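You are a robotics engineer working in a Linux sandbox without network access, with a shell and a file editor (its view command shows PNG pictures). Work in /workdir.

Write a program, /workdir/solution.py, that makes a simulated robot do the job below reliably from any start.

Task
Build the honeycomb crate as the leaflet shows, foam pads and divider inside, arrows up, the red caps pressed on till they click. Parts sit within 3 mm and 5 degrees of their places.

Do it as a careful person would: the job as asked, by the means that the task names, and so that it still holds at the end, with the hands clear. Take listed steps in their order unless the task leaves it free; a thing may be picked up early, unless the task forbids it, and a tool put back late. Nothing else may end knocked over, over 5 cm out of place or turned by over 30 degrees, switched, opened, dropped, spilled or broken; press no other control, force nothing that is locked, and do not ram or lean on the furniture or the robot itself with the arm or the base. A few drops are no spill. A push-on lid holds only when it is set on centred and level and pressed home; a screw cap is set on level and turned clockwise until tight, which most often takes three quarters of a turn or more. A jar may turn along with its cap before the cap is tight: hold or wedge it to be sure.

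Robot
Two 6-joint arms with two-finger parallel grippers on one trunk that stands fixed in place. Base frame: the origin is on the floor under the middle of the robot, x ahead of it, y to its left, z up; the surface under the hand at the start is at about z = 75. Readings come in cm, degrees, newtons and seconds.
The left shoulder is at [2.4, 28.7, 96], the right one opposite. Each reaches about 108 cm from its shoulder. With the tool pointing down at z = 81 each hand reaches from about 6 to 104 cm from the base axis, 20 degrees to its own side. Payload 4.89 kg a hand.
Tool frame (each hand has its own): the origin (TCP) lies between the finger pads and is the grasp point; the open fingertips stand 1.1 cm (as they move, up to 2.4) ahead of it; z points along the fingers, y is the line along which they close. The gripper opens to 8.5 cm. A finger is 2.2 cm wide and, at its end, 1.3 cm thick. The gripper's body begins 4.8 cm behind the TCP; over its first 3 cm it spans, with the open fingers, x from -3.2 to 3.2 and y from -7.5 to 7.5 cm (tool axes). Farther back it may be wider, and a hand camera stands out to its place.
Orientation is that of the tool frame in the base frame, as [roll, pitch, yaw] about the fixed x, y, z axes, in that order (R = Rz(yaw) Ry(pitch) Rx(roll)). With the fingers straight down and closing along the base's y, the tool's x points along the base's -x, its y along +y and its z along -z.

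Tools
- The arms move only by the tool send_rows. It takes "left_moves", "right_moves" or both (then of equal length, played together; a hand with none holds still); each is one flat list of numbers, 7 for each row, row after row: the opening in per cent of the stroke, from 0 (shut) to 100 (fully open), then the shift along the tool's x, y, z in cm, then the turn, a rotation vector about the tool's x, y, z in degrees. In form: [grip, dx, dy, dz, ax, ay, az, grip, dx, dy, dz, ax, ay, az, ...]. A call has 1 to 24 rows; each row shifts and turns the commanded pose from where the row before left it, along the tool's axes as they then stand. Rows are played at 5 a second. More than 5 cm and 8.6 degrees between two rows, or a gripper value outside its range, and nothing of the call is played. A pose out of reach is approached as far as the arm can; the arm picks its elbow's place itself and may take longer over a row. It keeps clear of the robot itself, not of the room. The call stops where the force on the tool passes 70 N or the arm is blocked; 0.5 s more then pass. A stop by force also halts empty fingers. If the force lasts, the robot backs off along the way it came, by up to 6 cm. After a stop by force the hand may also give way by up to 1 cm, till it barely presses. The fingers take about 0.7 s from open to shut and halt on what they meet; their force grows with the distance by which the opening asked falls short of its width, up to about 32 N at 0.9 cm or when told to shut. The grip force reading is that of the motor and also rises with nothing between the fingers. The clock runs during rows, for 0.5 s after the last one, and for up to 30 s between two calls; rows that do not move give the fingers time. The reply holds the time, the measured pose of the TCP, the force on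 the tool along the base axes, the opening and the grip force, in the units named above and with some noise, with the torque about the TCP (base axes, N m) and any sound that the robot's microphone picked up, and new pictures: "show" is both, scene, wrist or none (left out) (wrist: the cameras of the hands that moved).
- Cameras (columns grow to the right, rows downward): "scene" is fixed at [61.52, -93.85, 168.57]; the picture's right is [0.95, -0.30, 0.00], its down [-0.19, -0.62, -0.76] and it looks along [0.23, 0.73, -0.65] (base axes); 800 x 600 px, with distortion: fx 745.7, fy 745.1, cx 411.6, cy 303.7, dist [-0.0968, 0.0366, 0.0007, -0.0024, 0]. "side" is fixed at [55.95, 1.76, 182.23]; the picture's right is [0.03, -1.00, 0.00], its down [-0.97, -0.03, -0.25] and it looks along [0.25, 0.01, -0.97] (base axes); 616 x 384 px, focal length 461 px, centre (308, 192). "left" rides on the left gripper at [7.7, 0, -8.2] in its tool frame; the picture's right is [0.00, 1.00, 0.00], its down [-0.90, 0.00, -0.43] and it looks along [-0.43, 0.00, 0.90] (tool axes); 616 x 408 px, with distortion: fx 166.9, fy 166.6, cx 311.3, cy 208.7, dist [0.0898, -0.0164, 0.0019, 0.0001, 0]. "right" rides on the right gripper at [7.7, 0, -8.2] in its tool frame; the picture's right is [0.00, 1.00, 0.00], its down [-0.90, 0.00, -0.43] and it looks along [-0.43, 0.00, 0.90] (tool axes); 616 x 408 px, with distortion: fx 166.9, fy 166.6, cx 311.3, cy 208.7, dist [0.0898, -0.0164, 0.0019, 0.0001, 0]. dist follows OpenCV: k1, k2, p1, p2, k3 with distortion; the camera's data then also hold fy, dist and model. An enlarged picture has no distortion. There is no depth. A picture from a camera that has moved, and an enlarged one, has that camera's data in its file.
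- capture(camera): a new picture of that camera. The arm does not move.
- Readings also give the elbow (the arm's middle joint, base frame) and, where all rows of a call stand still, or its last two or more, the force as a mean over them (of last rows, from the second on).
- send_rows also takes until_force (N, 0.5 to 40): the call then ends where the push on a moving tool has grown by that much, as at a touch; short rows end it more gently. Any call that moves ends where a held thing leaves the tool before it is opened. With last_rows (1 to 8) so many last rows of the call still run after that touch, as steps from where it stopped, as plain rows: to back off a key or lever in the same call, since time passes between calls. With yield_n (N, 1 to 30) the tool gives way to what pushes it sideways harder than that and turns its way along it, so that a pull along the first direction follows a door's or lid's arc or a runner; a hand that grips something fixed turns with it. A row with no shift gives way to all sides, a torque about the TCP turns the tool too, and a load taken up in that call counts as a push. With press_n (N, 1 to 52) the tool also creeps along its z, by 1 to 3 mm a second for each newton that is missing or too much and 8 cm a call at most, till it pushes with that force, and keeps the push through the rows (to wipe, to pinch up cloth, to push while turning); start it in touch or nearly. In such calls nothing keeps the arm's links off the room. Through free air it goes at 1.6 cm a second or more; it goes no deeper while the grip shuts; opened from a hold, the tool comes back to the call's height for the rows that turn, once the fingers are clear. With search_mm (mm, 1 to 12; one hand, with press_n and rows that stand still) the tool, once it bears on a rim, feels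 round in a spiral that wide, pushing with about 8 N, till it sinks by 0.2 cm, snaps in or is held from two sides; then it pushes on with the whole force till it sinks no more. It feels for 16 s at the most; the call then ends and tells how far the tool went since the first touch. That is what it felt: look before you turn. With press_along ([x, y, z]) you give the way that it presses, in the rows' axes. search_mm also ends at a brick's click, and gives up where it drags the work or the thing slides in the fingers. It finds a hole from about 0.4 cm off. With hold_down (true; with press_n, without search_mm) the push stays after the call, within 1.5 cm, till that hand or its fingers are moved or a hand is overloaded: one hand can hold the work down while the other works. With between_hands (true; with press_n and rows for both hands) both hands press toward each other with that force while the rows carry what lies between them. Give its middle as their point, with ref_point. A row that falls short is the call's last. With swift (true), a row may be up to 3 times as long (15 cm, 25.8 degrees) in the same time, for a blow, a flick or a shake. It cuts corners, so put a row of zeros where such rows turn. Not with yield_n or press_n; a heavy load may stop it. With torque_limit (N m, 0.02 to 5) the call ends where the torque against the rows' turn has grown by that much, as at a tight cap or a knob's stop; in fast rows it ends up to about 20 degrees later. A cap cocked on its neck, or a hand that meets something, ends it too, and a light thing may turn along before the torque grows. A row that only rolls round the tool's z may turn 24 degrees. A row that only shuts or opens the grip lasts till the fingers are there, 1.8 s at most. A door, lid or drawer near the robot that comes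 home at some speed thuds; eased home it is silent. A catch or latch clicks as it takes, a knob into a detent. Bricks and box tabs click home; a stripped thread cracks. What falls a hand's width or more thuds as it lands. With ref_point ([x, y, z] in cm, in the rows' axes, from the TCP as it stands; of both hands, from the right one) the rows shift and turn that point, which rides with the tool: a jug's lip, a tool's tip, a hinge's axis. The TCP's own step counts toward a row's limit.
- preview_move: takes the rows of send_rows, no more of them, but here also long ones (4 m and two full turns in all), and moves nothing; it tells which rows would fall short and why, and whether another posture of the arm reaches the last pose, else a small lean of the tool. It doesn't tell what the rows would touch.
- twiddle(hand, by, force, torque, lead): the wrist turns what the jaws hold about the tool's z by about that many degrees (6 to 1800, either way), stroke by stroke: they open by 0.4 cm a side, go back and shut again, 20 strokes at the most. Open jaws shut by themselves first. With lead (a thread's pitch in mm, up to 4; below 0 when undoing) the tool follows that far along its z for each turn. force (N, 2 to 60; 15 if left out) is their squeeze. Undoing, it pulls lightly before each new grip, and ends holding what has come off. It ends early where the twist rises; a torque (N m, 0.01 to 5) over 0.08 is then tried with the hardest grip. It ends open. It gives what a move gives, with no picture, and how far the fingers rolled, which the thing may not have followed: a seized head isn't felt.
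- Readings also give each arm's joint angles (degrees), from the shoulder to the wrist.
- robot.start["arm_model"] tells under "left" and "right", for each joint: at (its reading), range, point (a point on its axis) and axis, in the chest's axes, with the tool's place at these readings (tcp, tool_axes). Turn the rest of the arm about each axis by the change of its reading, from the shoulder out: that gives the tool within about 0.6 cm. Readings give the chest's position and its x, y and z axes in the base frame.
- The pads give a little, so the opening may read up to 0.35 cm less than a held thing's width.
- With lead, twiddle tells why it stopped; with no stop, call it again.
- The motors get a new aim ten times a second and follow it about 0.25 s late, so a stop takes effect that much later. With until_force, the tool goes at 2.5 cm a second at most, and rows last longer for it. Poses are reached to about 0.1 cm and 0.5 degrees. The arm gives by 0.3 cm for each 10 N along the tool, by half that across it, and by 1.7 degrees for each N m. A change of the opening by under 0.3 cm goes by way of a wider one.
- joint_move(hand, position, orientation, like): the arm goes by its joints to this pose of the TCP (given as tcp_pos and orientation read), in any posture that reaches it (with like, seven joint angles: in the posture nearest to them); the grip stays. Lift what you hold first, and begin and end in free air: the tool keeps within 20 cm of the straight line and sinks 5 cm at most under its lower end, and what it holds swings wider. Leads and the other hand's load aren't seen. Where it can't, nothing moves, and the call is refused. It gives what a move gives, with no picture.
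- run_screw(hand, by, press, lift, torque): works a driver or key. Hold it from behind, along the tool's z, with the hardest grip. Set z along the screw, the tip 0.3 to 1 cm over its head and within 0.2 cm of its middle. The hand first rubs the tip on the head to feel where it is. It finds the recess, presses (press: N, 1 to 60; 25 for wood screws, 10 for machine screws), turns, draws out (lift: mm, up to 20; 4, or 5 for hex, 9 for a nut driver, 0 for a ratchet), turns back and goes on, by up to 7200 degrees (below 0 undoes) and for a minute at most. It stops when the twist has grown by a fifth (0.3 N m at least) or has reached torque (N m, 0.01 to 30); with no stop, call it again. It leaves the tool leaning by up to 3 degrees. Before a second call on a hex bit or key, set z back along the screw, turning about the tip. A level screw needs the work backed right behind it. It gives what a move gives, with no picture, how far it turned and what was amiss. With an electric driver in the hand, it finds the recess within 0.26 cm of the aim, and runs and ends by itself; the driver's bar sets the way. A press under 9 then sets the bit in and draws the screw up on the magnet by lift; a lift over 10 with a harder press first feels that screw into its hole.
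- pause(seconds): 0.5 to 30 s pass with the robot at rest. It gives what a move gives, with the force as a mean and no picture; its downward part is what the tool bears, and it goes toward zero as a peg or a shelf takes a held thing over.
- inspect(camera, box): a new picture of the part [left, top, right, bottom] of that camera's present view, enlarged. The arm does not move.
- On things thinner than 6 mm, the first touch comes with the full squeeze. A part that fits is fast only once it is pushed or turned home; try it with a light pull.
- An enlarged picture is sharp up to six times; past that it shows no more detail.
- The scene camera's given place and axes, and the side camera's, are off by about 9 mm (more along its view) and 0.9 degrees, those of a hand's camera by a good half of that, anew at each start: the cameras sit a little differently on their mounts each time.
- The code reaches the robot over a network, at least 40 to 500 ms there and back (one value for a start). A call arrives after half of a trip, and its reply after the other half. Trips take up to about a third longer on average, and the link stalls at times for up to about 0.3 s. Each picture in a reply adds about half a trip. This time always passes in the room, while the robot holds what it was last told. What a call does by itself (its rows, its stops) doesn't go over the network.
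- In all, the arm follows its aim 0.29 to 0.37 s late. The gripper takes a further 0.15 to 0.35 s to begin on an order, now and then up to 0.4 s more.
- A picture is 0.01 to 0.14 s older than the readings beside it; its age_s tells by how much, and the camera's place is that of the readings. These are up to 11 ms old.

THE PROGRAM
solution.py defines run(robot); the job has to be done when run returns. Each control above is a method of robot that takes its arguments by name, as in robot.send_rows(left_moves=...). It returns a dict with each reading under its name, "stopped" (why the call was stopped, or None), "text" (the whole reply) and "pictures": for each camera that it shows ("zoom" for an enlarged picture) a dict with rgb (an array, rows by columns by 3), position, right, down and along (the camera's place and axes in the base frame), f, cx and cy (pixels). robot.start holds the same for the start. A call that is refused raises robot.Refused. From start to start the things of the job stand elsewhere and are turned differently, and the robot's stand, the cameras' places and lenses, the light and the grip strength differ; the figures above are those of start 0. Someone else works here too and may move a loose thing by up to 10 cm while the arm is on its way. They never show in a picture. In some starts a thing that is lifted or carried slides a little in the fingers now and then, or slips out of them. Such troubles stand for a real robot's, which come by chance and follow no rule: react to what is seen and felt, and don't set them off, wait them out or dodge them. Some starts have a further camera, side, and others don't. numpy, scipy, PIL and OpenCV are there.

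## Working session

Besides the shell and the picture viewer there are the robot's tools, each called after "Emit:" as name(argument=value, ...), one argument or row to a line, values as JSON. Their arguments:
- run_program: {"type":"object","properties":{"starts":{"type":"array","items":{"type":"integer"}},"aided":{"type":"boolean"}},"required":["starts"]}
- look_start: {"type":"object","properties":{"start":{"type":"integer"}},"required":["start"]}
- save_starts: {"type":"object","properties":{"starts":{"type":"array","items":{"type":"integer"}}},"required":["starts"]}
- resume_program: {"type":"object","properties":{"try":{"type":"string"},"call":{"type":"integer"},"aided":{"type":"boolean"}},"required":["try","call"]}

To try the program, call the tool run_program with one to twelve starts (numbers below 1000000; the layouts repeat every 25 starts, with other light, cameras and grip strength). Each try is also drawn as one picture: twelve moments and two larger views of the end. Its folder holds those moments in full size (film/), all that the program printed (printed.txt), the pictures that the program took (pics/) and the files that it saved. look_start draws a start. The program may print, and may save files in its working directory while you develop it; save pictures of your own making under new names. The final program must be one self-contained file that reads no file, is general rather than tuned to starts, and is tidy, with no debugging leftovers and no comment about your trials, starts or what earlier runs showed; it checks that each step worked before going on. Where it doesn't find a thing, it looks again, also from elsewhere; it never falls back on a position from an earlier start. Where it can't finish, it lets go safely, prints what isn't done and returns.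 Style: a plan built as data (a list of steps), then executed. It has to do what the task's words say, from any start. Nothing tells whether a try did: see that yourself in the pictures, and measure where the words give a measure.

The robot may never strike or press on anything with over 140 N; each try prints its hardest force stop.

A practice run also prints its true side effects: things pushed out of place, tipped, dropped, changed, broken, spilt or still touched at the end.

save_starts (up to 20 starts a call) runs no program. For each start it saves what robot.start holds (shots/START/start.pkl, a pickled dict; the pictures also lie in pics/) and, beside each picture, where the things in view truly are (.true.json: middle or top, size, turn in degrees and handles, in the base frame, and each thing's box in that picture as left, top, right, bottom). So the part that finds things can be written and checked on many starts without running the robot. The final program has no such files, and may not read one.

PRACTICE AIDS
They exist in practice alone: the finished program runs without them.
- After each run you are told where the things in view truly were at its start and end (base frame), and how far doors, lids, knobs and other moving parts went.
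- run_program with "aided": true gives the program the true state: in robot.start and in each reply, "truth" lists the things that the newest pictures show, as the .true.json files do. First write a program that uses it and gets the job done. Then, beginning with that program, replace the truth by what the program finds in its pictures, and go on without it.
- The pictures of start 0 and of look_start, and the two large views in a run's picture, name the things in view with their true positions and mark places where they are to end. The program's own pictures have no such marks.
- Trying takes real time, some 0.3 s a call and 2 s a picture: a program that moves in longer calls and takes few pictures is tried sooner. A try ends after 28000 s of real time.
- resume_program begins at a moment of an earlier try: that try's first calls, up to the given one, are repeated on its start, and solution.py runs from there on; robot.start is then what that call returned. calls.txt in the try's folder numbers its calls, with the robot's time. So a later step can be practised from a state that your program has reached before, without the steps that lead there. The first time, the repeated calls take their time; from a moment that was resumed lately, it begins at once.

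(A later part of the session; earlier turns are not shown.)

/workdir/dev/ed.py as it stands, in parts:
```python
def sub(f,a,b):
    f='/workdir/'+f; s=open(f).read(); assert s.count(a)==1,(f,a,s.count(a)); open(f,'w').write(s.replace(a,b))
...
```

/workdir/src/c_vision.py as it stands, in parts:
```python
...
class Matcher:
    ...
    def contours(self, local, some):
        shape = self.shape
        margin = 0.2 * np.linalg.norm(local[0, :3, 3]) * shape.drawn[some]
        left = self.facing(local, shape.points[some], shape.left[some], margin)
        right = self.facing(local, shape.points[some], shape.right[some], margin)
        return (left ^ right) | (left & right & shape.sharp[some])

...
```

```bash
cd /workdir; cat src/g_choice.py src/h_handler.py
```

```text
# ---------------------------------------------------------------- choosing a grasp

APPROACH = 2.5              # a part pauses this far above its guides, to be looked at


@dataclass
class Target:
    """Poses at any of which a part may be set down."""
    poses: np.ndarray
    entry: float = 0.0      # height over them at which it meets its guides
    drop: float = 0.0       # height over them at which it is let go


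@dataclass
class Grasp:
    """Which hand takes which thing in what way, and where it brings it."""
    hand: Hand
    thing: Thing
    grips: Grips
    tool: np.ndarray        # in the thing's frame
    goal: np.ndarray
    entry: float
    cost: float


class Stops:
    """Tool poses at a thing. Their room is checked only as they come into question."""

    def __init__(self, cell, hand, thing, tools, openings, rise=4.0):
        self.hand, self.tools, self.leaflets = hand, tools, cell.leaflets
        self.passage = cell.prospect(hand, thing, openings)
        slack = np.minimum(hand.slack(tools), hand.slack(shift(z=rise) @ tools))
        tilt = np.degrees(np.arccos(-tools[:, 2, 2].clip(-1, 1)))
        winding = np.abs(hand.rolls(tools))
        self.costs = (0.02 * tilt + 0.15 * (5 - slack).clip(0) + 0.01 * (winding - 110).clip(0)
                      + 1.5 * (-tools[:, 2, 0]).clip(0))
        self.checked = (slack < 0.3) | (tools[:, 2, 3] - 29 * tools[:, 2, 2] < cell.bench + 4)
        self.costs[self.checked] = np.inf

    def check(self, indices):
        indices = np.unique(indices[~self.checked[indices]])
        self.checked[indices] = True
        for height in (0, 0.7, 2.2, 4.5):
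            indices = indices[np.isfinite(self.costs[indices])]
            if not len(indices):
                return
            gaps = self.passage.gaps(raised(self.tools[indices], height))
            self.costs[indices] += np.where(gaps < 0.2, np.inf, 0.5 * (0.9 - gaps).clip(0))
        behind = self.hand.body(self.tools[indices], WIDE).gaps(self.leaflets)
        self.costs[indices] += 0.3 * (1 - behind).clip(0)

    def best(self, extra=0.0):
        """The index of the cheapest pose, and its cost."""
        while True:
            order = np.argsort(self.costs + extra)[:60]
            if self.checked[order[0]]:
                return order[0], (self.costs + extra)[order[0]]
            self.check(order)


def easiest(cell, hand, thing, grips, target, chance, limit):
    """The cheapest of these grips that suits both ends of the carry, if it is under the limit."""
    picks = Stops(cell, hand, thing, thing.pose @ grips.tools, (grips.opening, grips.width))
    usable = np.nonzero(picks.costs + grips.costs < limit)[0]
    if not len(usable):
        return None
    goals, count = target.poses, len(usable)
    tools = shift(z=target.drop) @ goals[:, None] @ grips.tools[usable]
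    places = Stops(cell, hand, thing, tools.reshape(-1, 4, 4), (grips.release, grips.width),
                   max(4, target.entry + APPROACH - target.drop))
    lengths = np.array([difference(thing.pose, goal) for goal in goals]) @ (0.02, 0.004)
    fixed = grips.costs[usable] + RANDOM.uniform(0, chance, count) + lengths[:, None]
    fixed += 0.01 * abs(thing.middle[1] - hand.shoulder[1])
    for _ in range(200):
        costs = fixed + picks.costs[usable] + places.costs.reshape(-1, count)
        ways = np.argsort(costs.min(0))[:40]
        ends = costs.argmin(0)[ways]
        if costs.min() >= limit:
            break
        if picks.checked[usable[ways[0]]] and places.checked[ends[0] * count + ways[0]]:
            return Grasp(hand, thing, grips, grips.tools[usable[ways[0]]], goals[ends[0]],
                         target.entry, costs.min())
        picks.check(usable[ways])
        places.check((ends * count + ways)[np.isfinite(picks.costs[usable[ways]])])
    return None


def can_carry(cell, grasp):
    load = Load(grasp.thing, inv(grasp.tool), grasp.grips.width, grasp.grips.release)
    passage = cell.prospect(grasp.hand, grasp.thing, [load.width], load)
    try:
        return bool(passage.route(passage.freed(grasp.thing.pose @ grasp.tool),
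                                  shift(z=grasp.entry + APPROACH) @ grasp.goal @ grasp.tool))
    except Trouble:
        return False


def best_grasp(cell, things, targets, chance):
    """The easiest way to bring one of the things to the first target that allows it, or None.

    Chance blurs the costs, so that a way that has failed need not be chosen again.
    """
    for target in targets:
        for blur in (chance, chance + 1, chance + 3, chance + 6):
            best = None
            for grips, thing, hand in itertools.product(GRIPS[things[0].shape], things, cell.hands):
                limit = best.cost if best else np.inf
                best = easiest(cell, hand, thing, grips, target, blur, limit) or best
            if not best:
                break
            if can_carry(cell, best):
                return best
    return None


# ---------------------------------------------------------------- handling one part

CAUGHT = 0.5                # so deep in its guides, a part can no longer fall
ASIDE = [(0, 0), (0, 0), (0.2, 0), (-0.2, 0), (0, 0.2), (0, -0.2), (0, 0)]


class Handler(Finder):
    """Takes parts, sets them down, presses and shoves them, and looks at the outcome."""

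    def views_of(self, hand, shape, *poses):
        """The part as the working hand sees it, and with the crate as the other hand does."""
        points = np.concatenate([apply(pose, shape.vertices) for pose in poses])
        points = np.r_[points + 1.5, points - 1.5]
        crate = apply(self.base.pose, BASE.vertices)
        return [self.picture(hand, points), self.picture(self.other(hand), np.r_[points, crate])]

    def confirm(self, hand, thing):
        """Looks once more at a part from just above it, in case it has been moved."""
        view = self.picture(hand, around(thing.middle, thing.shape.radius + 2))
        matcher = Matcher(thing.shape, [view], self.solids(thing))
        spin = np.array([0, 0, 0, 0, 0, thing.shape is not CAP or abs(thing.pose[2, 2]) < 0.9])
        near = matcher.fit(thing.pose, (0.4, 0.4, 0, 0, 0, 0) + 2 * spin, tries=500)
        rivals = [matcher.fit(thing.pose, (3, 3, 0, 0, 0, 0) + 12 * spin),
                  *matcher.look_alikes(near.pose)]
        if not near.likely or max(rivals, key=Fit.merit).beats(near, 0.15):
            thing.state = 'lost'
            raise Trouble(f'the {thing.shape.name} is not where it was')
        thing.pose = near.pose

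    def pick(self, grasp):
        hand, thing, grips = grasp.hand, grasp.thing, grasp.grips
        self.watch(self.other(hand))
        self.travel(hand, hovering(thing.pose @ grasp.tool, thing), grips.opening)
        self.confirm(hand, thing)
        tool = thing.pose @ grasp.tool
        above = hovering(tool, thing)
        hand.settle(above)
        if not hand.feel(raised(tool, 0.3)):
            hand.settle(tool)
        arrived = hand.pose
        if difference(arrived, tool)[0] < 0.35:
            hand.set_grip(0)
        if abs(hand.opening - grips.width) > 0.45:
            hand.set_grip(grips.opening)
            hand.feel(above)
            thing.state = 'lost'
            raise Trouble(f'the fingers did not get hold of the {thing.shape.name}')
        hold = shift(*(inv(arrived) @ tool)[:3, 3] * (1, 0, 1)) @ inv(grasp.tool)
        hand.load = Load(thing, hold, hand.opening, grips.release)
        thing.state, thing.pressed = 'held', False
        self.lift(hand)

    def lift(self, hand):
        """Draws the load up till it is clear of everything."""
        if hand.feel(self.passage(hand).freed(hand.pose), force=20):
            raise Trouble(f'the {hand.load.thing.shape.name} is caught')

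    def measure_hold(self, hand, views):
        """Finds how the load sits in the fingers, where it may have slid."""
        load, tool = hand.load, hand.pose
        shape = load.thing.shape
        matcher = Matcher(shape, views, self.solids())
        roll = 12 if shape is PAD else 2
        fits = [matcher.fit(tool @ load.hold, spread, tool, tries) for spread, tries in (
            ((0.6, 0.2, 0.6, roll, 4, 1.5), 1500), ((2.5, 0.3, 2.5, roll, 25, 2), 5000))]
        fit = max(fits, key=Fit.merit)
        rival = max([fit, *matcher.look_alikes(fit.pose)], key=Fit.merit)
        fit = rival if rival.beats(fit, 0.06) else fit
        if fit.good:
            load.hold = inv(tool) @ fit.pose
        return fit.good

    def follow_base(self, views):
        """The base has some play in its jig, and takes along what is built on it."""
        fit = Matcher(BASE, views, self.solids(self.base)).fit(
            self.base.pose, (0.2, 0.2, 0, 0, 0, 0.6), tries=300)
        change = fit.pose @ inv(self.base.pose) if fit.good else np.eye(4)
        for thing in [self.base, *self.things]:
            if thing.state == 'built':
                thing.pose = change @ thing.pose
        return change

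    def lowest(self, hand, goal):
        """How near to its goal the hand has room to bring the load, and to let go of it."""
        heights = np.arange(0, WALL_HEIGHT + 1, 0.05)
        passage = self.prospect(hand, hand.load.thing, (hand.load.width, hand.load.release))
        room = passage.gaps(lifted(heights) @ goal @ inv(hand.load.hold))
        return heights[np.argmax(np.r_[room[:-1] > 0.15, True])]

    def lower(self, hand, goal, entry, floor, aside):
        """Guides the load down toward its goal; tells whether it may be let go there."""
        shape, hold = hand.load.thing.shape, hand.load.hold
        frame = shift(*goal[:3, 3]) @ turn(z=heading(goal[:3, 1]) - 90)

        def tool(along, across, height, lean=0.0):
            return frame @ shift(along, across, height) @ turn(y=lean) @ inv(hold @ inv(goal) @ frame)

        def height():
            return (hand.pose @ hold)[2, 3] - goal[2, 3]

        along, across = aside
        if entry == WALL_HEIGHT:
            lean = math.degrees(0.72 / shape.size[0])
            steps = [tool(-0.35, across, entry + 0.75, lean), tool(-0.35, across, entry, lean),
                     tool(0.12 + along, across, entry, lean),
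                     tool(0.12 + along, across, entry - 0.9, lean)]
        else:
            steps = [tool(along, across, max(entry, floor) + 0.4),
                     tool(along, across, max(entry - 0.9, floor, 0.3))]
        hand.feel(steps[0])
        hand.settle(steps[0], hold[:3, 3])
        for step in steps[1:]:
            hand.feel(step)
        if entry and height() > entry - CAUGHT:
            return False
        if floor > 0.3:
            hand.settle(tool(0, 0, floor), hold[:3, 3])
            return True
        force = 4 if not entry else 18 if shape is CAP else 12
        for level in [*np.arange(entry - 1.6, 0.6, -3), -0.4]:
            if hand.feel(tool(0, 0, level), force=force):
                break
        return height() < 0.5 or entry in (0, WALL_HEIGHT)

    def let_go(self, hand):
        load, hand.load = hand.load, None
        load.thing.pose, load.thing.state = hand.pose @ load.hold, 'loose'
        hand.set_grip(load.release)
        hand.feel(hovering(hand.pose, load.thing), force=10)

    def deliver(self, hand, goal, entry):
        """Brings the load to a goal on the base, in the rack or on the bench, and lets go."""
        thing = hand.load.thing
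        on_base = goal[2, 3] > self.base.pose[2, 3] - 1 and self.over_base(goal[:3, 3])
        asides = iter(ASIDE)
        for attempt in range(len(ASIDE)):
            hold = hand.load.hold
            self.travel(hand, shift(z=entry + APPROACH) @ goal @ inv(hold))
            views = self.views_of(hand, thing.shape, hand.pose @ hold)
            if on_base:
                goal = self.follow_base(views) @ goal
            seen = self.measure_hold(hand, views)
            if difference(hold, hand.load.hold)[1] > 6 or not (seen or attempt):
                continue
            floor, clicks = self.lowest(hand, goal), self.link.clicks
            if floor > max(entry - CAUGHT - 0.1, 0.5):
                break
            if self.lower(hand, goal, entry, floor, next(asides)):
                thing.pressed = self.link.clicks > clicks
                self.let_go(hand)
                return self.examine(hand, thing, goal)
            self.lift(hand)
        raise Trouble(f'the {thing.shape.name} cannot be set down where it is to go')

    def assess(self, thing, views, goal):
        """Finds where near its goal a part has come to rest."""
        shape = thing.shape
        matcher = Matcher(shape, views, self.solids(thing))
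        spin = 4 * (shape is not CAP or abs(goal[2, 2]) < 0.9)
        seated = matcher.fit(goal, (0.6, 0.6, 0, 0, 0, spin), tries=500)
        fit = max((matcher.fit(pose, (0.6, 0.6, 0.8, 4, 4, spin)) for pose in (goal, thing.pose)),
                  key=Fit.merit)
        return fit if fit.beats(seated, 0.1) and not shape.sits(fit.pose, goal) else seated

    def examine(self, hand, thing, goal):
        fit = self.assess(thing, self.views_of(hand, thing.shape, thing.pose, goal), goal)
        if fit.edges < 0.55 or fit.colour < 0.3:
            thing.state = 'lost'
            raise Trouble(f'the {thing.shape.name} is not where it was left')
        thing.pose = fit.pose

    def poke(self, thing, tools, stroke, force, extra=0.0):
        """Moves the shut fingers of the better placed hand by a stroke, from one of the poses."""
        ways = []
        for hand in self.hands:
            starts = Stops(self, hand, thing, tools, [0])
            ends = Stops(self, hand, thing, shift(*stroke * (1, 1, 0)) @ tools, [0])
            ends.check(np.arange(len(tools)))
            ways.append((*starts.best(ends.costs + extra), hand))
        index, cost, hand = min(ways, key=lambda way: way[1])
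        if cost == np.inf:
            return None
        above = hovering(tools[index], thing)
        self.watch(self.other(hand))
        self.travel(hand, above, 0)
        if not hand.feel(tools[index]):
            hand.settle(tools[index])
            hand.feel(shift(*stroke) @ tools[index], force=force)
        hand.feel(shift(*-0.6 * unit(stroke)) @ hand.pose, force=20)
        hand.feel(raised(hand.pose, above[2, 3] + 1 - hand.pose[2, 3]), force=10)
        return hand

    def press(self, thing, goal):
        """Pushes a part home."""
        top = apply(thing.pose, (0, 0, thing.shape.size[2]))
        depth = max(0, thing.pose[2, 3] - goal[2, 3])
        tools = shift(*top) @ spun(24) @ leaning(0, 0) @ shift(z=-fingertip(0) - 0.6)
        hand = self.poke(thing, tools, -UP * (depth + 1.8), 25)
        thing.pressed = True
        if hand:
            self.examine(hand, thing, goal)

    def shove(self, thing, way, aside=0.0):
        """Slides a part by a level vector, pushing so far aside of its middle; returns the hand."""
        frame = shift(*thing.middle) @ turn(z=heading(way))
        outline = apply(inv(frame) @ thing.pose, thing.shape.vertices)
        near = outline[np.abs(outline[:, 1] - aside) < np.abs(outline[:, 1] - aside).min() + 3]
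        tools = np.array([leaning(azimuth, 0) @ turn(x, y) for azimuth in (0, 180)
                          for x, y in [(0, 0), (20, 0), (-20, 0), (35, 0), (-35, 0), (0, 25),
                                       (0, -25)]])
        tips = np.array([apply(tool, block(-1.1, 1.1, -0.72, 0.72, 1.4, 2.4)) for tool in tools])
        tools[:, :3, 3] = np.c_[near[:, 0].min() - 0.6 - tips[..., 0].max(1),
                                aside - tips[..., 1].mean(1), -tips[..., 2].min(1)]
        levels = np.linspace(outline[:, 2].min() + 0.35, min(0.85, outline[:, 2].max() - 0.15), 4)
        tools = (frame @ lifted(levels)[:, None] @ tools).reshape(-1, 4, 4)
        hand = self.poke(thing, tools, way + 0.6 * unit(way), 8, np.repeat(levels, len(tips)))
        if hand:
            thing.pose = shift(*way) @ thing.pose
        return hand
```

```bash
cd /workdir; cat src/i_builder.py src/j_plan.py; cat dev/build.sh dev/wrap.py dev/ed.py dev/lg.sh
```

```text
# ---------------------------------------------------------------- building

ROUNDS = 24                 # of moves, for one step of the plan
PATIENCE = 8                # with troubles, for one step of the plan
ENTRY = {PAD: RAIL_HEIGHT, POST: PEG_HEIGHT, DIVIDER: RAIL_HEIGHT, LONG_WALL: WALL_HEIGHT,
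         SHORT_WALL: WALL_HEIGHT, LID: PIN_TOP - WALL_HEIGHT,
         CAP: PIN_TOP - WALL_HEIGHT - LID_THICKNESS}
PLAY = {PAD: (0.16, 0.18), DIVIDER: (0.15, 0.4)}    # how far off a part without tight guides may be


class Builder(Handler):
    """Brings the parts to their places, and puts right what goes wrong."""

    def __init__(self, robot):
        super().__init__(robot)
        self.assigned, self.troubles, self.shaken = [], 0, False

    def best_grasp(self, things, targets):
        return best_grasp(self, things, targets, 0.3 * self.troubles)

    def transfer(self, grasp):
        self.pick(grasp)
        self.deliver(grasp.hand, grasp.goal, grasp.entry)

    def free_spots(self, thing, count):
        """Points on the bench with room for a part, the handiest first."""
        cells = np.mgrid[-4:23, -10:41].reshape(2, -1).T
        spots = np.c_[cells + self.base.pose[:2, 3], np.full(len(cells), self.bench)]
        probes = Boxes.spanning((0, 0, 0, 0, 0.5, 6)).at(twist(np.pad(spots, ((0, 0), (0, 3)))))
        room = probes.gaps(Boxes.join(self.solids(thing)), far=20.0)
        beside = probes.gaps(self.base.boxes, far=20.0)
        reach = np.linalg.norm(spots - self.hands[0].shoulder, axis=1)
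        wanted = thing.shape.radius + 2.5
        merit = np.minimum(room, wanted) + 0.7 * np.minimum(beside, 9) - 0.1 * reach
        merit += RANDOM.uniform(0, 0.01 + 0.3 * self.troubles, len(spots))
        chosen = []
        for index in np.argsort(-merit):
            if all(np.linalg.norm(spots[index] - spot) > 3 for spot in chosen):
                chosen.append(spots[index])
            if len(chosen) == count:
                break
        return chosen

    def rests(self, thing):
        """Where a part can be left for a while: at best upright, or else on another side."""
        shape, targets = thing.shape, []
        if shape in BOARDS:
            slots = np.array([board.home for board in self.things if board.shape in BOARDS])
            feet = (slots[:, None] @ spun(2)).reshape(-1, 4, 4)
            sides = [[turn()], [turn(y=90), turn(y=-90)], [turn(y=180)]]
        else:
            feet = np.concatenate([shift(*spot) @ spun(12) for spot in self.free_spots(thing, 3)])
            sides = [[turn()]]
            sides += [[turn(x=90), turn(y=-90)]] * (shape is POST) + [[turn(x=90)]] * (shape is CAP)
        for turns in sides:
            poses = []
            for side in turns:
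                points = apply(side, shape.vertices)
                x, y, _ = apply(side, shape.middle)
                poses += list(feet @ shift(-x, -y, -points[:, 2].min()) @ side)
            poses = np.array(poses)
            others = [other.boxes for other in [self.base, *self.things]
                      if other is not thing and other.state in ('loose', 'built')]
            others += self.fixtures * (shape not in BOARDS)
            poses = poses[shape.solids.at(poses).gaps(Boxes.join(others)) > 0.8]
            if len(poses):
                targets.append(Target(poses, RAIL_HEIGHT * (shape in BOARDS)))
        return targets

    def put_down(self, hand):
        """Empties a hand at a rest; failing that, on whatever is below it."""
        load = hand.load
        for target in self.rests(load.thing):
            stops = Stops(self, hand, load.thing, target.poses @ inv(load.hold),
                          (load.width, load.release))
            index, cost = stops.best(RANDOM.uniform(0, 0.3 * self.troubles, len(target.poses)))
            if cost < np.inf and self.troubles % 4 < 3:
                self.lift(hand)
                return self.deliver(hand, target.poses[index], target.entry)
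        hand.feel(shift(z=self.bench - hand.pose[2, 3]) @ hand.pose, force=4)
        self.let_go(hand)
        load.thing.state = 'lost'

    def recover(self):
        """Empties the hands, finds what has gone astray, and sees whether the crate has suffered."""
        for hand in self.hands:
            if hand.load:
                self.put_down(hand)
        for thing in self.things:
            if thing.state == 'lost':
                self.shaken |= thing.place is not None
                self.relocate(thing)
        if self.shaken:
            self.review()

    def review(self):
        """Looks over the parts that are built in; those that have moved count as loose again."""
        built = [thing for thing in self.assigned if thing.state == 'built']
        views = self.look(apply(self.base.pose, (0, 0, 4)), 16, 3) if built else []
        self.shaken = False
        if views:
            self.follow_base(views)
        for thing in built:
            known = Matcher(thing.shape, views, self.solids(thing)).judge(thing.pose)
            if known.count < 80:
                continue
            fit = self.assess(thing, views, self.goal_of(thing))
            if max(fit.edges, known.edges) < 0.5:
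                thing.state = 'lost'
            elif fit.beats(known, 0.15):
                thing.pose, thing.state = fit.pose, 'loose'

    def dislodge(self, thing):
        """Shoves a part that no hand can take toward the robot and into the open."""
        axes = thing.pose[:3, :2].T
        bearing = heading(axes[np.abs(axes[:, 2]).argmin()])
        ways = 4 * (turn(z=bearing) @ spun(4))[:, :3, 0]
        others = Boxes.join(self.solids(thing))
        room = thing.boxes.at(twist(np.pad(ways + 0.3 * UP, ((0, 0), (0, 3))))).gaps(others)
        merit = np.minimum(room, 3) - 0.5 * ways[:, 0] + RANDOM.uniform(0, self.troubles, 4)
        for index in np.argsort(-merit):
            on_bench = thing.middle[0] + ways[index, 0] > self.base.pose[0, 3] - 6
            hand = on_bench and room[index] > 0 and self.shove(thing, ways[index])
            if hand:
                return self.confirm(hand, thing)
        raise Trouble(f'no hand can get at the {thing.shape.name}')

    def bring(self, things, place):
        """Sets one of the things in a place, or at least gets it into a better pose for that."""
        shape = things[0].shape
        poses, entry = shape.alike(self.base.pose @ place), ENTRY[shape]
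        drops = [0.65 * (shape is PAD), entry - CAUGHT - 0.15]
        grasp = self.best_grasp(things, [Target(poses, entry, drop) for drop in drops])
        if not grasp:
            grasp = self.best_grasp(things[:1], self.rests(things[0]))
        thing = grasp.thing if grasp else things[0]
        if thing.place is None:
            thing.place = place
            self.assigned.append(thing)
        if grasp:
            self.transfer(grasp)
        else:
            self.dislodge(thing)

    def goal_of(self, thing):
        goals = thing.shape.alike(self.base.pose @ thing.place)
        return min(goals, key=lambda goal: difference(goal, thing.pose)[1])

    def true_up(self, pad, goal):
        """Shoves a pad at the spot where it is farthest off; tells whether there was room to."""
        ends = np.array([(5, 0, 0), (-5, 0, 0)])
        (along, first, _), (_, second, _) = apply(inv(goal) @ pad.pose, ends) - ends
        off, axis, spot = max((along, 0, 0), (first, 1, 5), (second, 1, -5),
                              key=lambda error: abs(error[0]))
        hand = self.shove(pad, -off * goal[:3, axis], spot * np.sign(off))
        if hand:
            self.examine(hand, pad, goal)
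        return hand

    def advance(self, thing):
        """Does the next thing that a part needs to sit in its place."""
        shape, goal = thing.shape, self.goal_of(thing)
        off = np.abs(apply(inv(goal), thing.middle) - shape.middle)
        askew = difference(goal, thing.pose)[1] * (shape is not CAP)
        down = shape.sits(thing.pose, goal)
        centred = (off[:2] < PLAY.get(shape, 0.45)).all() and askew < 3
        guided = off[:2].max() < 0.6 and off[2] < ENTRY[shape] - CAUGHT and tilt_of(thing.pose) < 8
        if down and centred and (thing.pressed or shape is not CAP):
            thing.state = 'built'
        elif guided and shape not in PLAY and not thing.pressed:
            self.press(thing, goal)
        elif not (shape is PAD and down and off.max() < 3 and self.true_up(thing, goal)):
            self.bring([thing], thing.place)

    def persist(self, next_move):
        """Makes moves till none is left, first of all for parts that are not yet in place."""
        self.troubles = 0
        for _ in range(ROUNDS):
            try:
                self.recover()
                unsettled = [thing for thing in self.assigned if thing.state != 'built']
                if any(thing.state == 'lost' for thing in unsettled):
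                    continue
                if unsettled:
                    self.advance(unsettled[0])
                elif not next_move():
                    return
            except Trouble as trouble:
                self.troubles += trouble.weight
                if self.troubles >= PATIENCE:
                    raise
                print(f'{trouble}; trying again')
        raise Trouble('too many attempts have failed')

    def fit_part(self, shape, place):
        """Takes a loose part of the shape and sets it in its place on the base."""
        def next_move():
            if any(thing.place is place for thing in self.assigned):
                return False
            self.bring([thing for thing in self.things
                        if thing.shape is shape and thing.place is None], place)
            return True

        self.persist(next_move)

    def bring_near(self, shape):
        """Moves parts out from behind the base, where the crate would shut the hand out."""
        def next_move():
            behind = [thing for thing in self.things if thing.shape is shape
                      and thing.middle[1] < self.base.pose[1, 3] + 19]
            if behind:
                thing = max(behind, key=lambda thing: thing.middle[1])
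                grasp = self.best_grasp([thing], self.rests(thing))
                self.transfer(grasp) if grasp else self.dislodge(thing)
            return behind

        self.persist(next_move)

    def check(self):
        """Looks over the crate and puts right what has moved."""
        self.shaken = True
        self.persist(lambda: False)

    def withdraw(self):
        """Lets go of everything and takes the hands away."""
        for hand, _ in itertools.product(self.hands, range(4)):
            try:
                if hand.load:
                    self.put_down(hand)
                self.park(hand)
            except Trouble as trouble:
                self.troubles += 1
                print(trouble)


# ---------------------------------------------------------------- the plan

CORNERS = [shift(x * PEG_X, y * PEG_Y) @ turn(z=angle)
           for x, y, angle in ((1, 1, 180), (1, -1, 90), (-1, 1, 270), (-1, -1, 0))]
CHECK = ('look over the crate', Builder.check)


def fitting(title, shape, places):
    return [(title, Builder.fit_part, shape, place) for place in places]


ASSEMBLY = [
    *fitting('lay a foam pad', PAD, [shift(0, side * PAD_OFFSET) for side in (-1, 1)]),
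    ('bring the caps within reach', Builder.bring_near, CAP),
    *fitting('set a corner post', POST, CORNERS),
    *fitting('stand the divider', DIVIDER, [shift()]),
    CHECK,
    *fitting('slide in a long wall', LONG_WALL, [shift(0, side * PEG_Y) for side in (-1, 1)]),
    CHECK,
    *fitting('slide in a short wall', SHORT_WALL,
             [shift(side * PEG_X) @ turn(z=90) for side in (1, -1)]),
    CHECK,
    *fitting('put on the lid', LID, [shift(z=WALL_HEIGHT)]),
    *fitting('press on a cap', CAP,
             [corner @ shift(z=WALL_HEIGHT + LID_THICKNESS) for corner in CORNERS]),
    CHECK,
]

PLAN = [
    ('find the base', Builder.find_base),
    ('find the parts', Builder.find_parts,
     [step[2] for step in ASSEMBLY if step[1] is Builder.fit_part]),
    *ASSEMBLY,
]


def run(robot):
    builder = Builder(robot)
    for number, (title, action, *arguments) in enumerate(PLAN):
        try:
            action(builder, *arguments)
        except (Trouble, robot.Refused) as trouble:
            print(f'Stopped: {trouble}. Not done:', '; '.join(step[0] for step in PLAN[number:]))
            break
    else:
        print('The crate is built.')
    builder.withdraw()
#!/bin/bash
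cd /workdir
if [ "$1" = final ]; then cat src/[a-z]_*.py > solution.py; else cat src/[a-z]_*.py dev/wrap.py > solution.py; fi
python3 -c "import ast;ast.parse(open('solution.py').read())" && wc -l solution.py

# ======================= development wrapper (not part of the final program)
import pickle as _pk, time as _tm, traceback as _tb
np.set_printoptions(precision=2,suppress=True,linewidth=170)
class _D: views=[]; fits=[]; moves=[]; n=0; truth=None; t0=_tm.process_time(); w0=_tm.time(); cell=None
def _show(T): return np.r_[T[:3,3],Rotation.from_matrix(T[:3,:3]).as_euler('xyz',degrees=True)]
class _Robot:
    def __init__(s,r): s.r=r; s.start=r.start; s.Refused=r.Refused
    def __getattr__(s,name):
        def call(**kw):
            if _tm.time()-_D.w0>globals().get('_WALL',2100): raise RuntimeError('out of time')
            out=getattr(s.r,name)(**kw); _D.n+=1
            if name=='send_rows': _D.moves.append((kw,{k:out[k] for k in out if k.endswith(('tcp_pos','orientation','ft_force','width','stopped'))}))
            if name=='inspect': _D.truth=out.get('truth')
            if name=='send_rows':
                h='left' if 'left_moves' in kw else 'right'
                heard=[l for l in out['text'].split('\n') if l.startswith('heard')]
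                F=np.array(out[h+'_ft_force'])
                _D.log.write(f"{_D.n} t={out['clock']} {h} rows={len(kw[h+'_moves'])//7} {kw.get('until_force','')} p={out[h+'_tcp_pos']} o={out[h+'_orientation']} w={out[h+'_width']} F={F} {out['stopped'] or ''} {heard or ''}\n"); _D.log.flush()
                if (heard and 'snap' not in str(heard)) or (out['stopped'] and 'until_force' not in kw) or np.linalg.norm(F)>20: print(f'  #{_D.n}',h,out[h+'_tcp_pos'],F,(out['stopped'] or '')[:70],heard)
            return out
        return call
_vi=View.__init__
def _view_init(self,picture,camera,tool,body):
    _vi(self,picture,camera,tool,body); self.id=len(_D.views); self.truth=_D.truth
    _D.views.append(dict(pic={k:v for k,v in picture.items() if k!='rgb'},tool=tool,body=(body.frames,body.half),balance=camera.balance,error=camera.error.copy(),truth=_D.truth,call=_D.n,side=[h.side for h in _D.cell.hands if h.camera is camera][0]))
    cv2.imwrite(f'v{self.id}.png',picture['rgb'][:,:,::-1])
View.__init__=_view_init
_ci=Cell.__init__
def _cell_init(self,robot): _D.cell=self; _ci(self,robot)
Cell.__init__=_cell_init
_NAMES={'post':'corner post','cap':'corner cap','pad':'foam pad','lid':'crate lid','divider':'white divider'}
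def _err(shape,pose,views):
    c=apply(pose,shape.middle); ts=[]
    for v in views:
        t=v.truth or []; t=t['things'] if isinstance(t,dict) else t
        ts+=[x for x in t if x['name']==_NAMES.get(shape.name,shape.name)]
    if not ts: return ''
    t=min(ts,key=lambda t:np.linalg.norm(c-t['centre'])); return f"err {c-t['centre']} tilt {tilt_of(pose):.1f}/{t['tilt']}"
_mi=Matcher.__init__
def _m_init(self,shape,views,others=()): _mi(self,shape,views,others); self.others=others
Matcher.__init__=_m_init
_mf=Matcher.fit; _md=Matcher.discover
def _rec(self,kind,f,**kw):
    _D.fits.append(dict(kind=kind,shape=self.shape.name,views=[v.id for v in self.views],errors=[v.camera.error.copy() for v in self.views],others=[(b.frames,b.half) for b in self.others],result=f.pose,edges=f.edges,colour=f.colour,call=_D.n,**kw))
    _D.log.write(f'   fit{len(_D.fits)-1} {kind} {self.shape.name} v{[v.id for v in self.views]} {_show(f.pose)} e={f.edges:.2f} c={f.colour:.2f} {_err(self.shape,f.pose,self.views)}\n')
def _m_fit(self,pose,spread,pivot=None,tries=1500):
    f=_mf(self,pose,spread,pivot,tries)
    if not getattr(self,'quiet',0): _rec(self,'fit',f,pose=pose,spread=spread,pivot=pivot,tries=tries)
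    return f
def _m_disc(self,seeds,spread,count):
    self.quiet=1; fs=_md(self,seeds,spread,count); self.quiet=0
    for f in fs[:2]:
        if f is fs[0] or f.good: _rec(self,'discover',f,spread=spread)
    return fs
Matcher.fit=_m_fit; Matcher.discover=_m_disc
_mh=Handler.measure_hold
def _mh2(self,hand,views):
    h=hand.load.hold; r=_mh(self,hand,views); d=difference(h,hand.load.hold); _D.log.write(f'   hold {hand.load.thing.shape.name} {r} {d[0]:.2f} {d[1]:.1f} {"SLID" if d[0]>.9 or d[1]>4 else ""}\n'); return r
Handler.measure_hold=_mh2
_SN={s.name:s for s in (BASE,POST,LID,PAD,CAP,*BOARDS)}
def _state():
    c=_D.cell
    return dict(call=_D.n,step=_D.step,cams={h.side:(h.camera.error.copy(),h.camera.balance) for h in c.hands},base=c.base.pose.copy() if c.base else None,bench=c.bench,
      things=[(t.shape.name,t.pose.copy(),t.home.copy(),t.state) for t in c.things],extra=[{k:v for k,v in vars(t).items() if k not in('shape','pose','home','state')} for t in c.things],fixtures=[(b.frames,b.half) for b in c.fixtures],
      hands={h.side:(h.grip,h.aim.copy(),h.load and (c.things.index(h.load.thing),h.load.hold.copy(),h.load.width,h.load.release)) for h in c.hands},
      readings={k:v for k,v in c.link.readings.items() if k not in ('pictures','truth')})
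def _restore(c,s):
    for h in c.hands: h.camera.error,h.camera.balance=s['cams'][h.side]
    c.base=Thing(BASE,s['base'],s['base'],'built'); c.bench=s['base'][2,3]-DECK_HEIGHT
    c.things=[Thing(_SN[n],p,hm,st) for n,p,hm,st in s['things']]
    for t,e in zip(c.things,s.get('extra',[])): vars(t).update(e)
    hs=[t.pose for t in c.things]
    for t in c.things: t.pose=t.home
    c.fixtures=[]; c.add_fixtures()
    for t,p in zip(c.things,hs): t.pose=p
    for h in c.hands:
        if 'hands' in s:
            h.grip,h.aim,ld=s['hands'][h.side]; h.load=ld and Load(c.things[ld[0]],*ld[1:])
_D.states=[]; _D.step=0
def _stepped(k,title,action):
    def go(*a):
        _D.step=k; _D.states.append(_state()); _D.log.write(f'== {k} {title}\n'); return action(*a)
    return go
PLAN[:]=[(s[0],_stepped(k,s[0],s[1]),*s[2:]) for k,s in enumerate(PLAN)]
_print=print
def print(*a):
    _D.log.write('## '+' '.join(map(str,a))+'\n'); _D.log.flush(); _D.cell and _D.states.append(_state()); _D.np=getattr(_D,'np',0)+1
    if _D.np<globals().get('_NP',10) or 'calls' in a or 'Stopped' in str(a[0]) or 'Traceback' in str(a[0]): _print(*a)
_run=run
def run(robot):
    _D.log=open('log.txt','w')
    try: globals().get('_script',_run)(_Robot(robot))
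    except Exception: print(_tb.format_exc()[-1500:])
    finally:
        c=_D.cell
        _pk.dump(dict(states=_D.states,moves=_D.moves,views=_D.views,fits=_D.fits,cams={h.side:(h.camera.error,h.camera.balance) for h in c.hands},base=c.base.pose if c.base else None,things=[(t.shape.name,t.pose,t.home,t.state) for t in c.things]),open('rec.pkl','wb'))
def sub(f,a,b):
    f='/workdir/'+f; s=open(f).read(); assert s.count(a)==1,(f,a,s.count(a)); open(f,'w').write(s.replace(a,b))
def cut(f,a,b,new):
    f='/workdir/'+f; s=open(f).read(); assert s.count(a)==1,(f,a,s.count(a)); i=s.index(a); j=s.index(b,i+1) if b else len(s); open(f,'w').write(s[:i]+new+s[j:])
#!/bin/bash
# lg.sh run from to : condensed log between call numbers
awk -v a=$2 -v b=$3 '/^[0-9]+ t=/{n=$1} n>=a && n<=b' /workdir/runs/$1/log.txt | sed -E 's/ t=[0-9.]+//; s/rows=/r/; s/ F=/ /; s/ +/ /g; s/, /,/g; s/stopped in row ([0-9]+) \([a-z]+ hand\): /STOP\1 /; s/ fit / /; s/ v\[[0-9,]*\]//; s/left/L/; s/right/R/; s/ [po]=/ /g' | cut -c1-${4:-135}
```

```bash
cd /workdir; python3 - <<'E'
exec(open('dev/ed.py').read())
sub('src/c_vision.py',"margin = 0.2 * np.linalg.norm(local[0, :3, 3]) * shape.drawn[some]","margin = 0.2 * np.linalg.norm(local[:, :3, 3], axis=1)[:, None] * shape.drawn[some]")
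E
cat dev/rec.py | head -60; cat dev/res.py; cat dev/x1.py; dev/build.sh
```

```text
exec(open('/workdir/dev/t.py').read()); exec(open('/workdir/dev/fake.py').read())
SN={s.name:s for s in (BASE,POST,LID,PAD,CAP,*BOARDS)}
class Rec:
    def __init__(s,d):
        s.d='/workdir/runs/'+d; s.r=pickle.load(open(s.d+'/rec.pkl','rb')); s.c={}
        s.cams={h:Camera(e,b) for h,(e,b) in s.r['cams'].items()}
        s.base=s.r['base']
    def v(s,i):
        if i not in s.c:
            d=s.r['views'][i]; pic=dict(d['pic'],rgb=cv2.imread(f'{s.d}/v{i}.png')[:,:,::-1])
            s.c[i]=View(pic,s.cams[d['side']],d['tool'],Boxes(*d['body'])); t=d['truth'] or []
            s.c[i].truth=t['things'] if isinstance(t,dict) else t
        return s.c[i]
    def m(s,k):
        f=s.r['fits'][k]; return Matcher(SN[f['shape']],[s.v(i) for i in f['views']],[Boxes(*b) for b in f['others']]),f
    def showfit(s,ks,sc=1,nc=2):
        ims=[];names=[]
        for k in ks:
            m,f=s.m(k)
            for i in range(len(m.views)): ims.append(overlay(m,f['result'],i,sc)); names.append(f"fit{k} v{f['views'][i]}")
        sheet(ims,nc,names=names)
    def showviews(s,ids,nc=3,sc=1):
        sheet([cv2.resize(cv2.imread(f'{s.d}/v{i}.png'),None,fx=sc,fy=sc) for i in ids],nc,names=[f'v{i}' for i in ids])
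_w=open('/workdir/dev/wrap.py').read(); _SN=SN; exec(_w[_w.index('def _restore'):_w.index('_D.states=[]')])
def cell_at(R,k,n=0):
    s=R.r['states'][k]; r=Fake(n); c=Builder(r); c.fake=r; r.st.update(s['readings']); c.link.readings=dict(r.st); _restore(c,s)
    c.assigned=[t for t in c.things if t.place is not None]; return c
def states(R): return [(k,s['step'],s['call']) for k,s in enumerate(R.r['states'])]
# res.py RUN CALL|end START [script]: dev build that resumes with the recorded state
import sys,pickle,base64,subprocess,zlib,numpy as np
run,call,n=sys.argv[1:4]
subprocess.run(['/workdir/dev/build.sh'])
r=pickle.load(open(f'/workdir/runs/{run}/rec.pkl','rb'))
s=dict(cams=r['cams'],base=np.array([[0,-1,0,75.2],[1,0,0,4],[0,0,1,80.3],[0,0,0,1.]]),things=[(a,h,h,'loose') for a,p,h,_ in r['things']],step=2) if call=='home' else [s for s in r['states'] if s['call']==int(call)][-1]
st=pickle.load(open(f'/workdir/shots/{n}/start.pkl','rb'))
keep={'arm_model':st['arm_model'],'pictures':{k:dict(v,rgb=v['rgb'].shape) for k,v in st['pictures'].items() if k in('left','right')}}
blob=base64.b64encode(zlib.compress(pickle.dumps((s,keep))))
open('/workdir/solution.py','a').write(f'''
import base64 as _b64, zlib as _zl
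_S,_K=_pk.loads(_zl.decompress(_b64.b64decode({blob!r})))
for _p in _K['pictures'].values(): _p['rgb']=np.full(_p['rgb'],128,np.uint8)
_ci0=Cell.__init__
def _ci2(self,robot):
    robot.start=dict(robot.start,**_K); _ci0(self,robot); _restore(self,_S)
Cell.__init__=_ci2
del PLAN[:_S['step']]
'''+(open(sys.argv[4]).read() if len(sys.argv)>4 else ''))
_NP=99
def _tr(c,h,name,quiet=False):
    c.picture(h,np.zeros((0,3))); t=_D.truth; t=t['things'] if isinstance(t,dict) else t
    t=[x for x in t if x['name']==name and (x['tilt']>5 or 'wall' not in name)]
    if not quiet: print([(x['centre'],x['yaw'],x['tilt']) for x in t])
    return t
def _script(robot):
    c=Builder(robot); L,R=c.hands
    for h in c.hands: c.park(h)
    lid=[t for t in c.things if t.shape is LID][0]
    corner=min((apply(lid.pose,(x*12.5,y*9.2,0)) for x,y in SIGNS),key=lambda p:p[0]+p[1])
    b=unit((lid.pose[:3,0]*np.sign(lid.pose[:3,0]@(lid.middle-corner))+lid.pose[:3,1]*np.sign(lid.pose[:3,1]@(lid.middle-corner))))
    tool=shift(*(corner+1.5*b))@shift(z=0.3+fingertip(4.5))@leaning(heading(b),0)
    c.travel(L,shift(z=4)@tool,7.0); L.feel(tool); L.settle(tool); print(L.pose[:3,3]-tool[:3,3]); _tr(c,L,'crate lid')
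    for w in (5.0,4.6,0):
        L.set_grip(w); print('corner grip',w,'width',L.opening,L.force, c.link.readings['left_gripper_force'])
    L.move(L.pose); print(L.opening); _tr(c,L,'crate lid')
    L.feel(shift(z=2)@L.pose,force=15); print('lifted',L.opening,L.force); _tr(c,L,'crate lid')
    L.feel(shift(z=-2)@L.pose); L.set_grip(7.5); L.feel(shift(z=5)@L.pose); _tr(c,L,'crate lid')
2146 solution.py
```

Emit:
run_program(
  starts=[8,12],
  aided=true,
)

```text
start 8: the program ran to its end; ended at 1287 s after 647 calls; force stops 0; side effects: none; picture: runs/024_start8/film.png
truly, at the start (base frame, cm): corner post middle [90.5, -16.0, 82.1], turned -90.0 degrees; corner post middle [90.5, -20.0, 82.1], turned 0.0 degrees; corner post middle [89.5, -25.0, 82.1], turned 90.0 degrees; corner post middle [89.5, -31.0, 82.1], turned 180.0 degrees; short wall middle [66.4, -24.5, 80.8], turned -90.0 degrees; short wall middle [69.7, -24.5, 80.8], turned -90.0 degrees; white divider middle [73.0, -24.5, 80.0], turned -90.0 degrees; long wall middle [76.3, -24.5, 80.8], turned -90.0 degrees; long wall middle [79.6, -24.5, 80.8], turned -90.0 degrees; foam pad middle [88.8, 30.4, 76.0], turned -92.0 degrees; foam pad middle [99.1, 31.7, 76.0], turned -74.0 degrees; crate lid middle [72.7, 36.7, 77.2], turned -83.0 degrees; corner cap middle [89.7, 12.7, 75.9], turned 6.0 degrees; corner cap middle [94.6, 10.5, 75.9], turned -14.0 degrees; corner cap middle [92.4, 1.3, 75.9], turned -16.0 degrees; corner cap middle [89.6, -5.9, 75.9], turned 0.0 degrees
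truly, at the end (base frame, cm): corner post middle [81.8, 14.0, 86.6], turned 179.0 degrees; corner post middle [68.4, -5.8, 86.6], turned 0.0 degrees; corner post middle [81.8, -5.8, 86.6], turned 88.0 degrees; corner post middle [68.4, 14.1, 86.6], turned -90.0 degrees; short wall middle [75.0, -6.4, 85.3], turned 180.0 degrees; short wall middle [75.0, 14.6, 85.3], turned 0.0 degrees; white divider middle [75.1, 4.1, 84.5], turned -90.0 degrees; long wall middle [67.9, 4.1, 85.3], turned -90.0 degrees; long wall middle [82.3, 4.1, 85.3], turned -90.0 degrees; foam pad middle [78.6, 4.1, 81.3], turned 90.0 degrees; foam pad middle [71.5, 4.1, 81.3], turned -90.0 degrees; crate lid middle [75.1, 4.1, 92.5], turned -90.0 degrees; corner cap middle [67.9, -6.4, 92.7], turned 130.0 degrees; corner cap middle [67.9, 14.6, 92.7], turned -42.0 degrees; corner cap middle [82.3, 14.6, 92.7], turned -14.0 degrees; corner cap middle [82.3, -6.4, 92.7], turned 2.0 degrees
  #73 left [82.26, 12.14, 90.05] [-0.4  0.7 -0.9] stopped in row 13 (left hand): the held thing left the tool; the comma []
the pad slipped out of the fingers; trying again
the cap cannot be set down where it is to go; trying again
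solution.py:2097: UserWarning: Gimbal lock detected. Setting third angle to zero since it is not possible to uniquely determine all angles.
  if not getattr(self,'quiet',0): _rec(self,'fit',f,pose=pose,spread=spread,pivot=pivot,tries=tries)
The crate is built.
calls 647 pictures 161 cpu 105 clock 1286.5 wall 808 threads 2

start 12: the program ran to its end; ended at 880 s after 482 calls; force stops 0; side effects: none; picture: runs/024_start12/film.png
truly, at the start (base frame, cm): corner post middle [90.5, -16.0, 82.1], turned -90.0 degrees; corner post middle [90.5, -20.0, 82.1], turned 0.0 degrees; corner post middle [89.5, -25.0, 82.1], turned 90.0 degrees; corner post middle [89.5, -31.0, 82.1], turned 180.0 degrees; short wall middle [66.4, -24.5, 80.8], turned -90.0 degrees; short wall middle [69.7, -24.5, 80.8], turned -90.0 degrees; white divider middle [73.0, -24.5, 80.0], turned -90.0 degrees; long wall middle [76.3, -24.5, 80.8], turned -90.0 degrees; long wall middle [79.6, -24.5, 80.8], turned -90.0 degrees; foam pad middle [89.9, 28.5, 76.0], turned -89.0 degrees; foam pad middle [102.8, 30.4, 76.0], turned -62.0 degrees; crate lid middle [73.5, 37.3, 77.2], turned -80.0 degrees; corner cap middle [91.4, 17.0, 75.9], turned 10.0 degrees; corner cap middle [89.8, 5.7, 75.9], turned -7.0 degrees; corner cap middle [89.9, 0.3, 75.9], turned -5.0 degrees; corner cap middle [90.7, -8.6, 75.9], turned -3.0 degrees
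truly, at the end (base frame, cm): corner post middle [81.7, 13.9, 86.6], turned -179.0 degrees; corner post middle [68.4, -5.9, 86.6], turned 3.0 degrees; corner post middle [81.7, -6.0, 86.6], turned 94.0 degrees; corner post middle [68.4, 13.9, 86.6], turned -90.0 degrees; short wall middle [67.6, -24.9, 81.9], turned 0.0 degrees; short wall middle [75.0, 14.4, 85.3], turned 0.0 degrees; white divider middle [75.1, 4.1, 84.5], turned -90.0 degrees; long wall middle [67.8, 4.0, 85.3], turned -90.0 degrees; long wall middle [82.2, 4.0, 85.3], turned -90.0 degrees; foam pad middle [78.8, 4.0, 81.3], turned -90.0 degrees; foam pad middle [71.4, 4.1, 81.3], turned -89.0 degrees; crate lid middle [73.5, 37.3, 77.2], turned -80.0 degrees; corner cap middle [88.1, 33.9, 75.9], turned 12.0 degrees; corner cap middle [87.5, 40.1, 75.9], turned 53.0 degrees; corner cap middle [89.3, 27.8, 75.9], turned -5.0 degrees; corner cap middle [94.2, 34.0, 75.9], turned 27.0 degrees
the cap cannot be set down where it is to go; trying again
the short wall is not where it was; trying again
solution.py:2097: UserWarning: Gimbal lock detected. Setting third angle to zero since it is not possible to uniquely determine all angles.
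  if not getattr(self,'quiet',0): _rec(self,'fit',f,pose=pose,spread=spread,pivot=pivot,tries=tries)
there is no free way for the right hand; trying again
there is no free way for the right hand; trying again
there is no place to look from; trying again
there is no place to look from; trying again
there is no place to look from; trying again
there is no place to look from; trying again
Stopped: there is no place to look from. Not done: slide in a short wall; look over the crate; put on the lid; press on a cap; press on a cap; press on a cap; press on a cap; look over the crate
calls 482 pictures 127 cpu 83 clock 879.6 wall 560 threads 2
```

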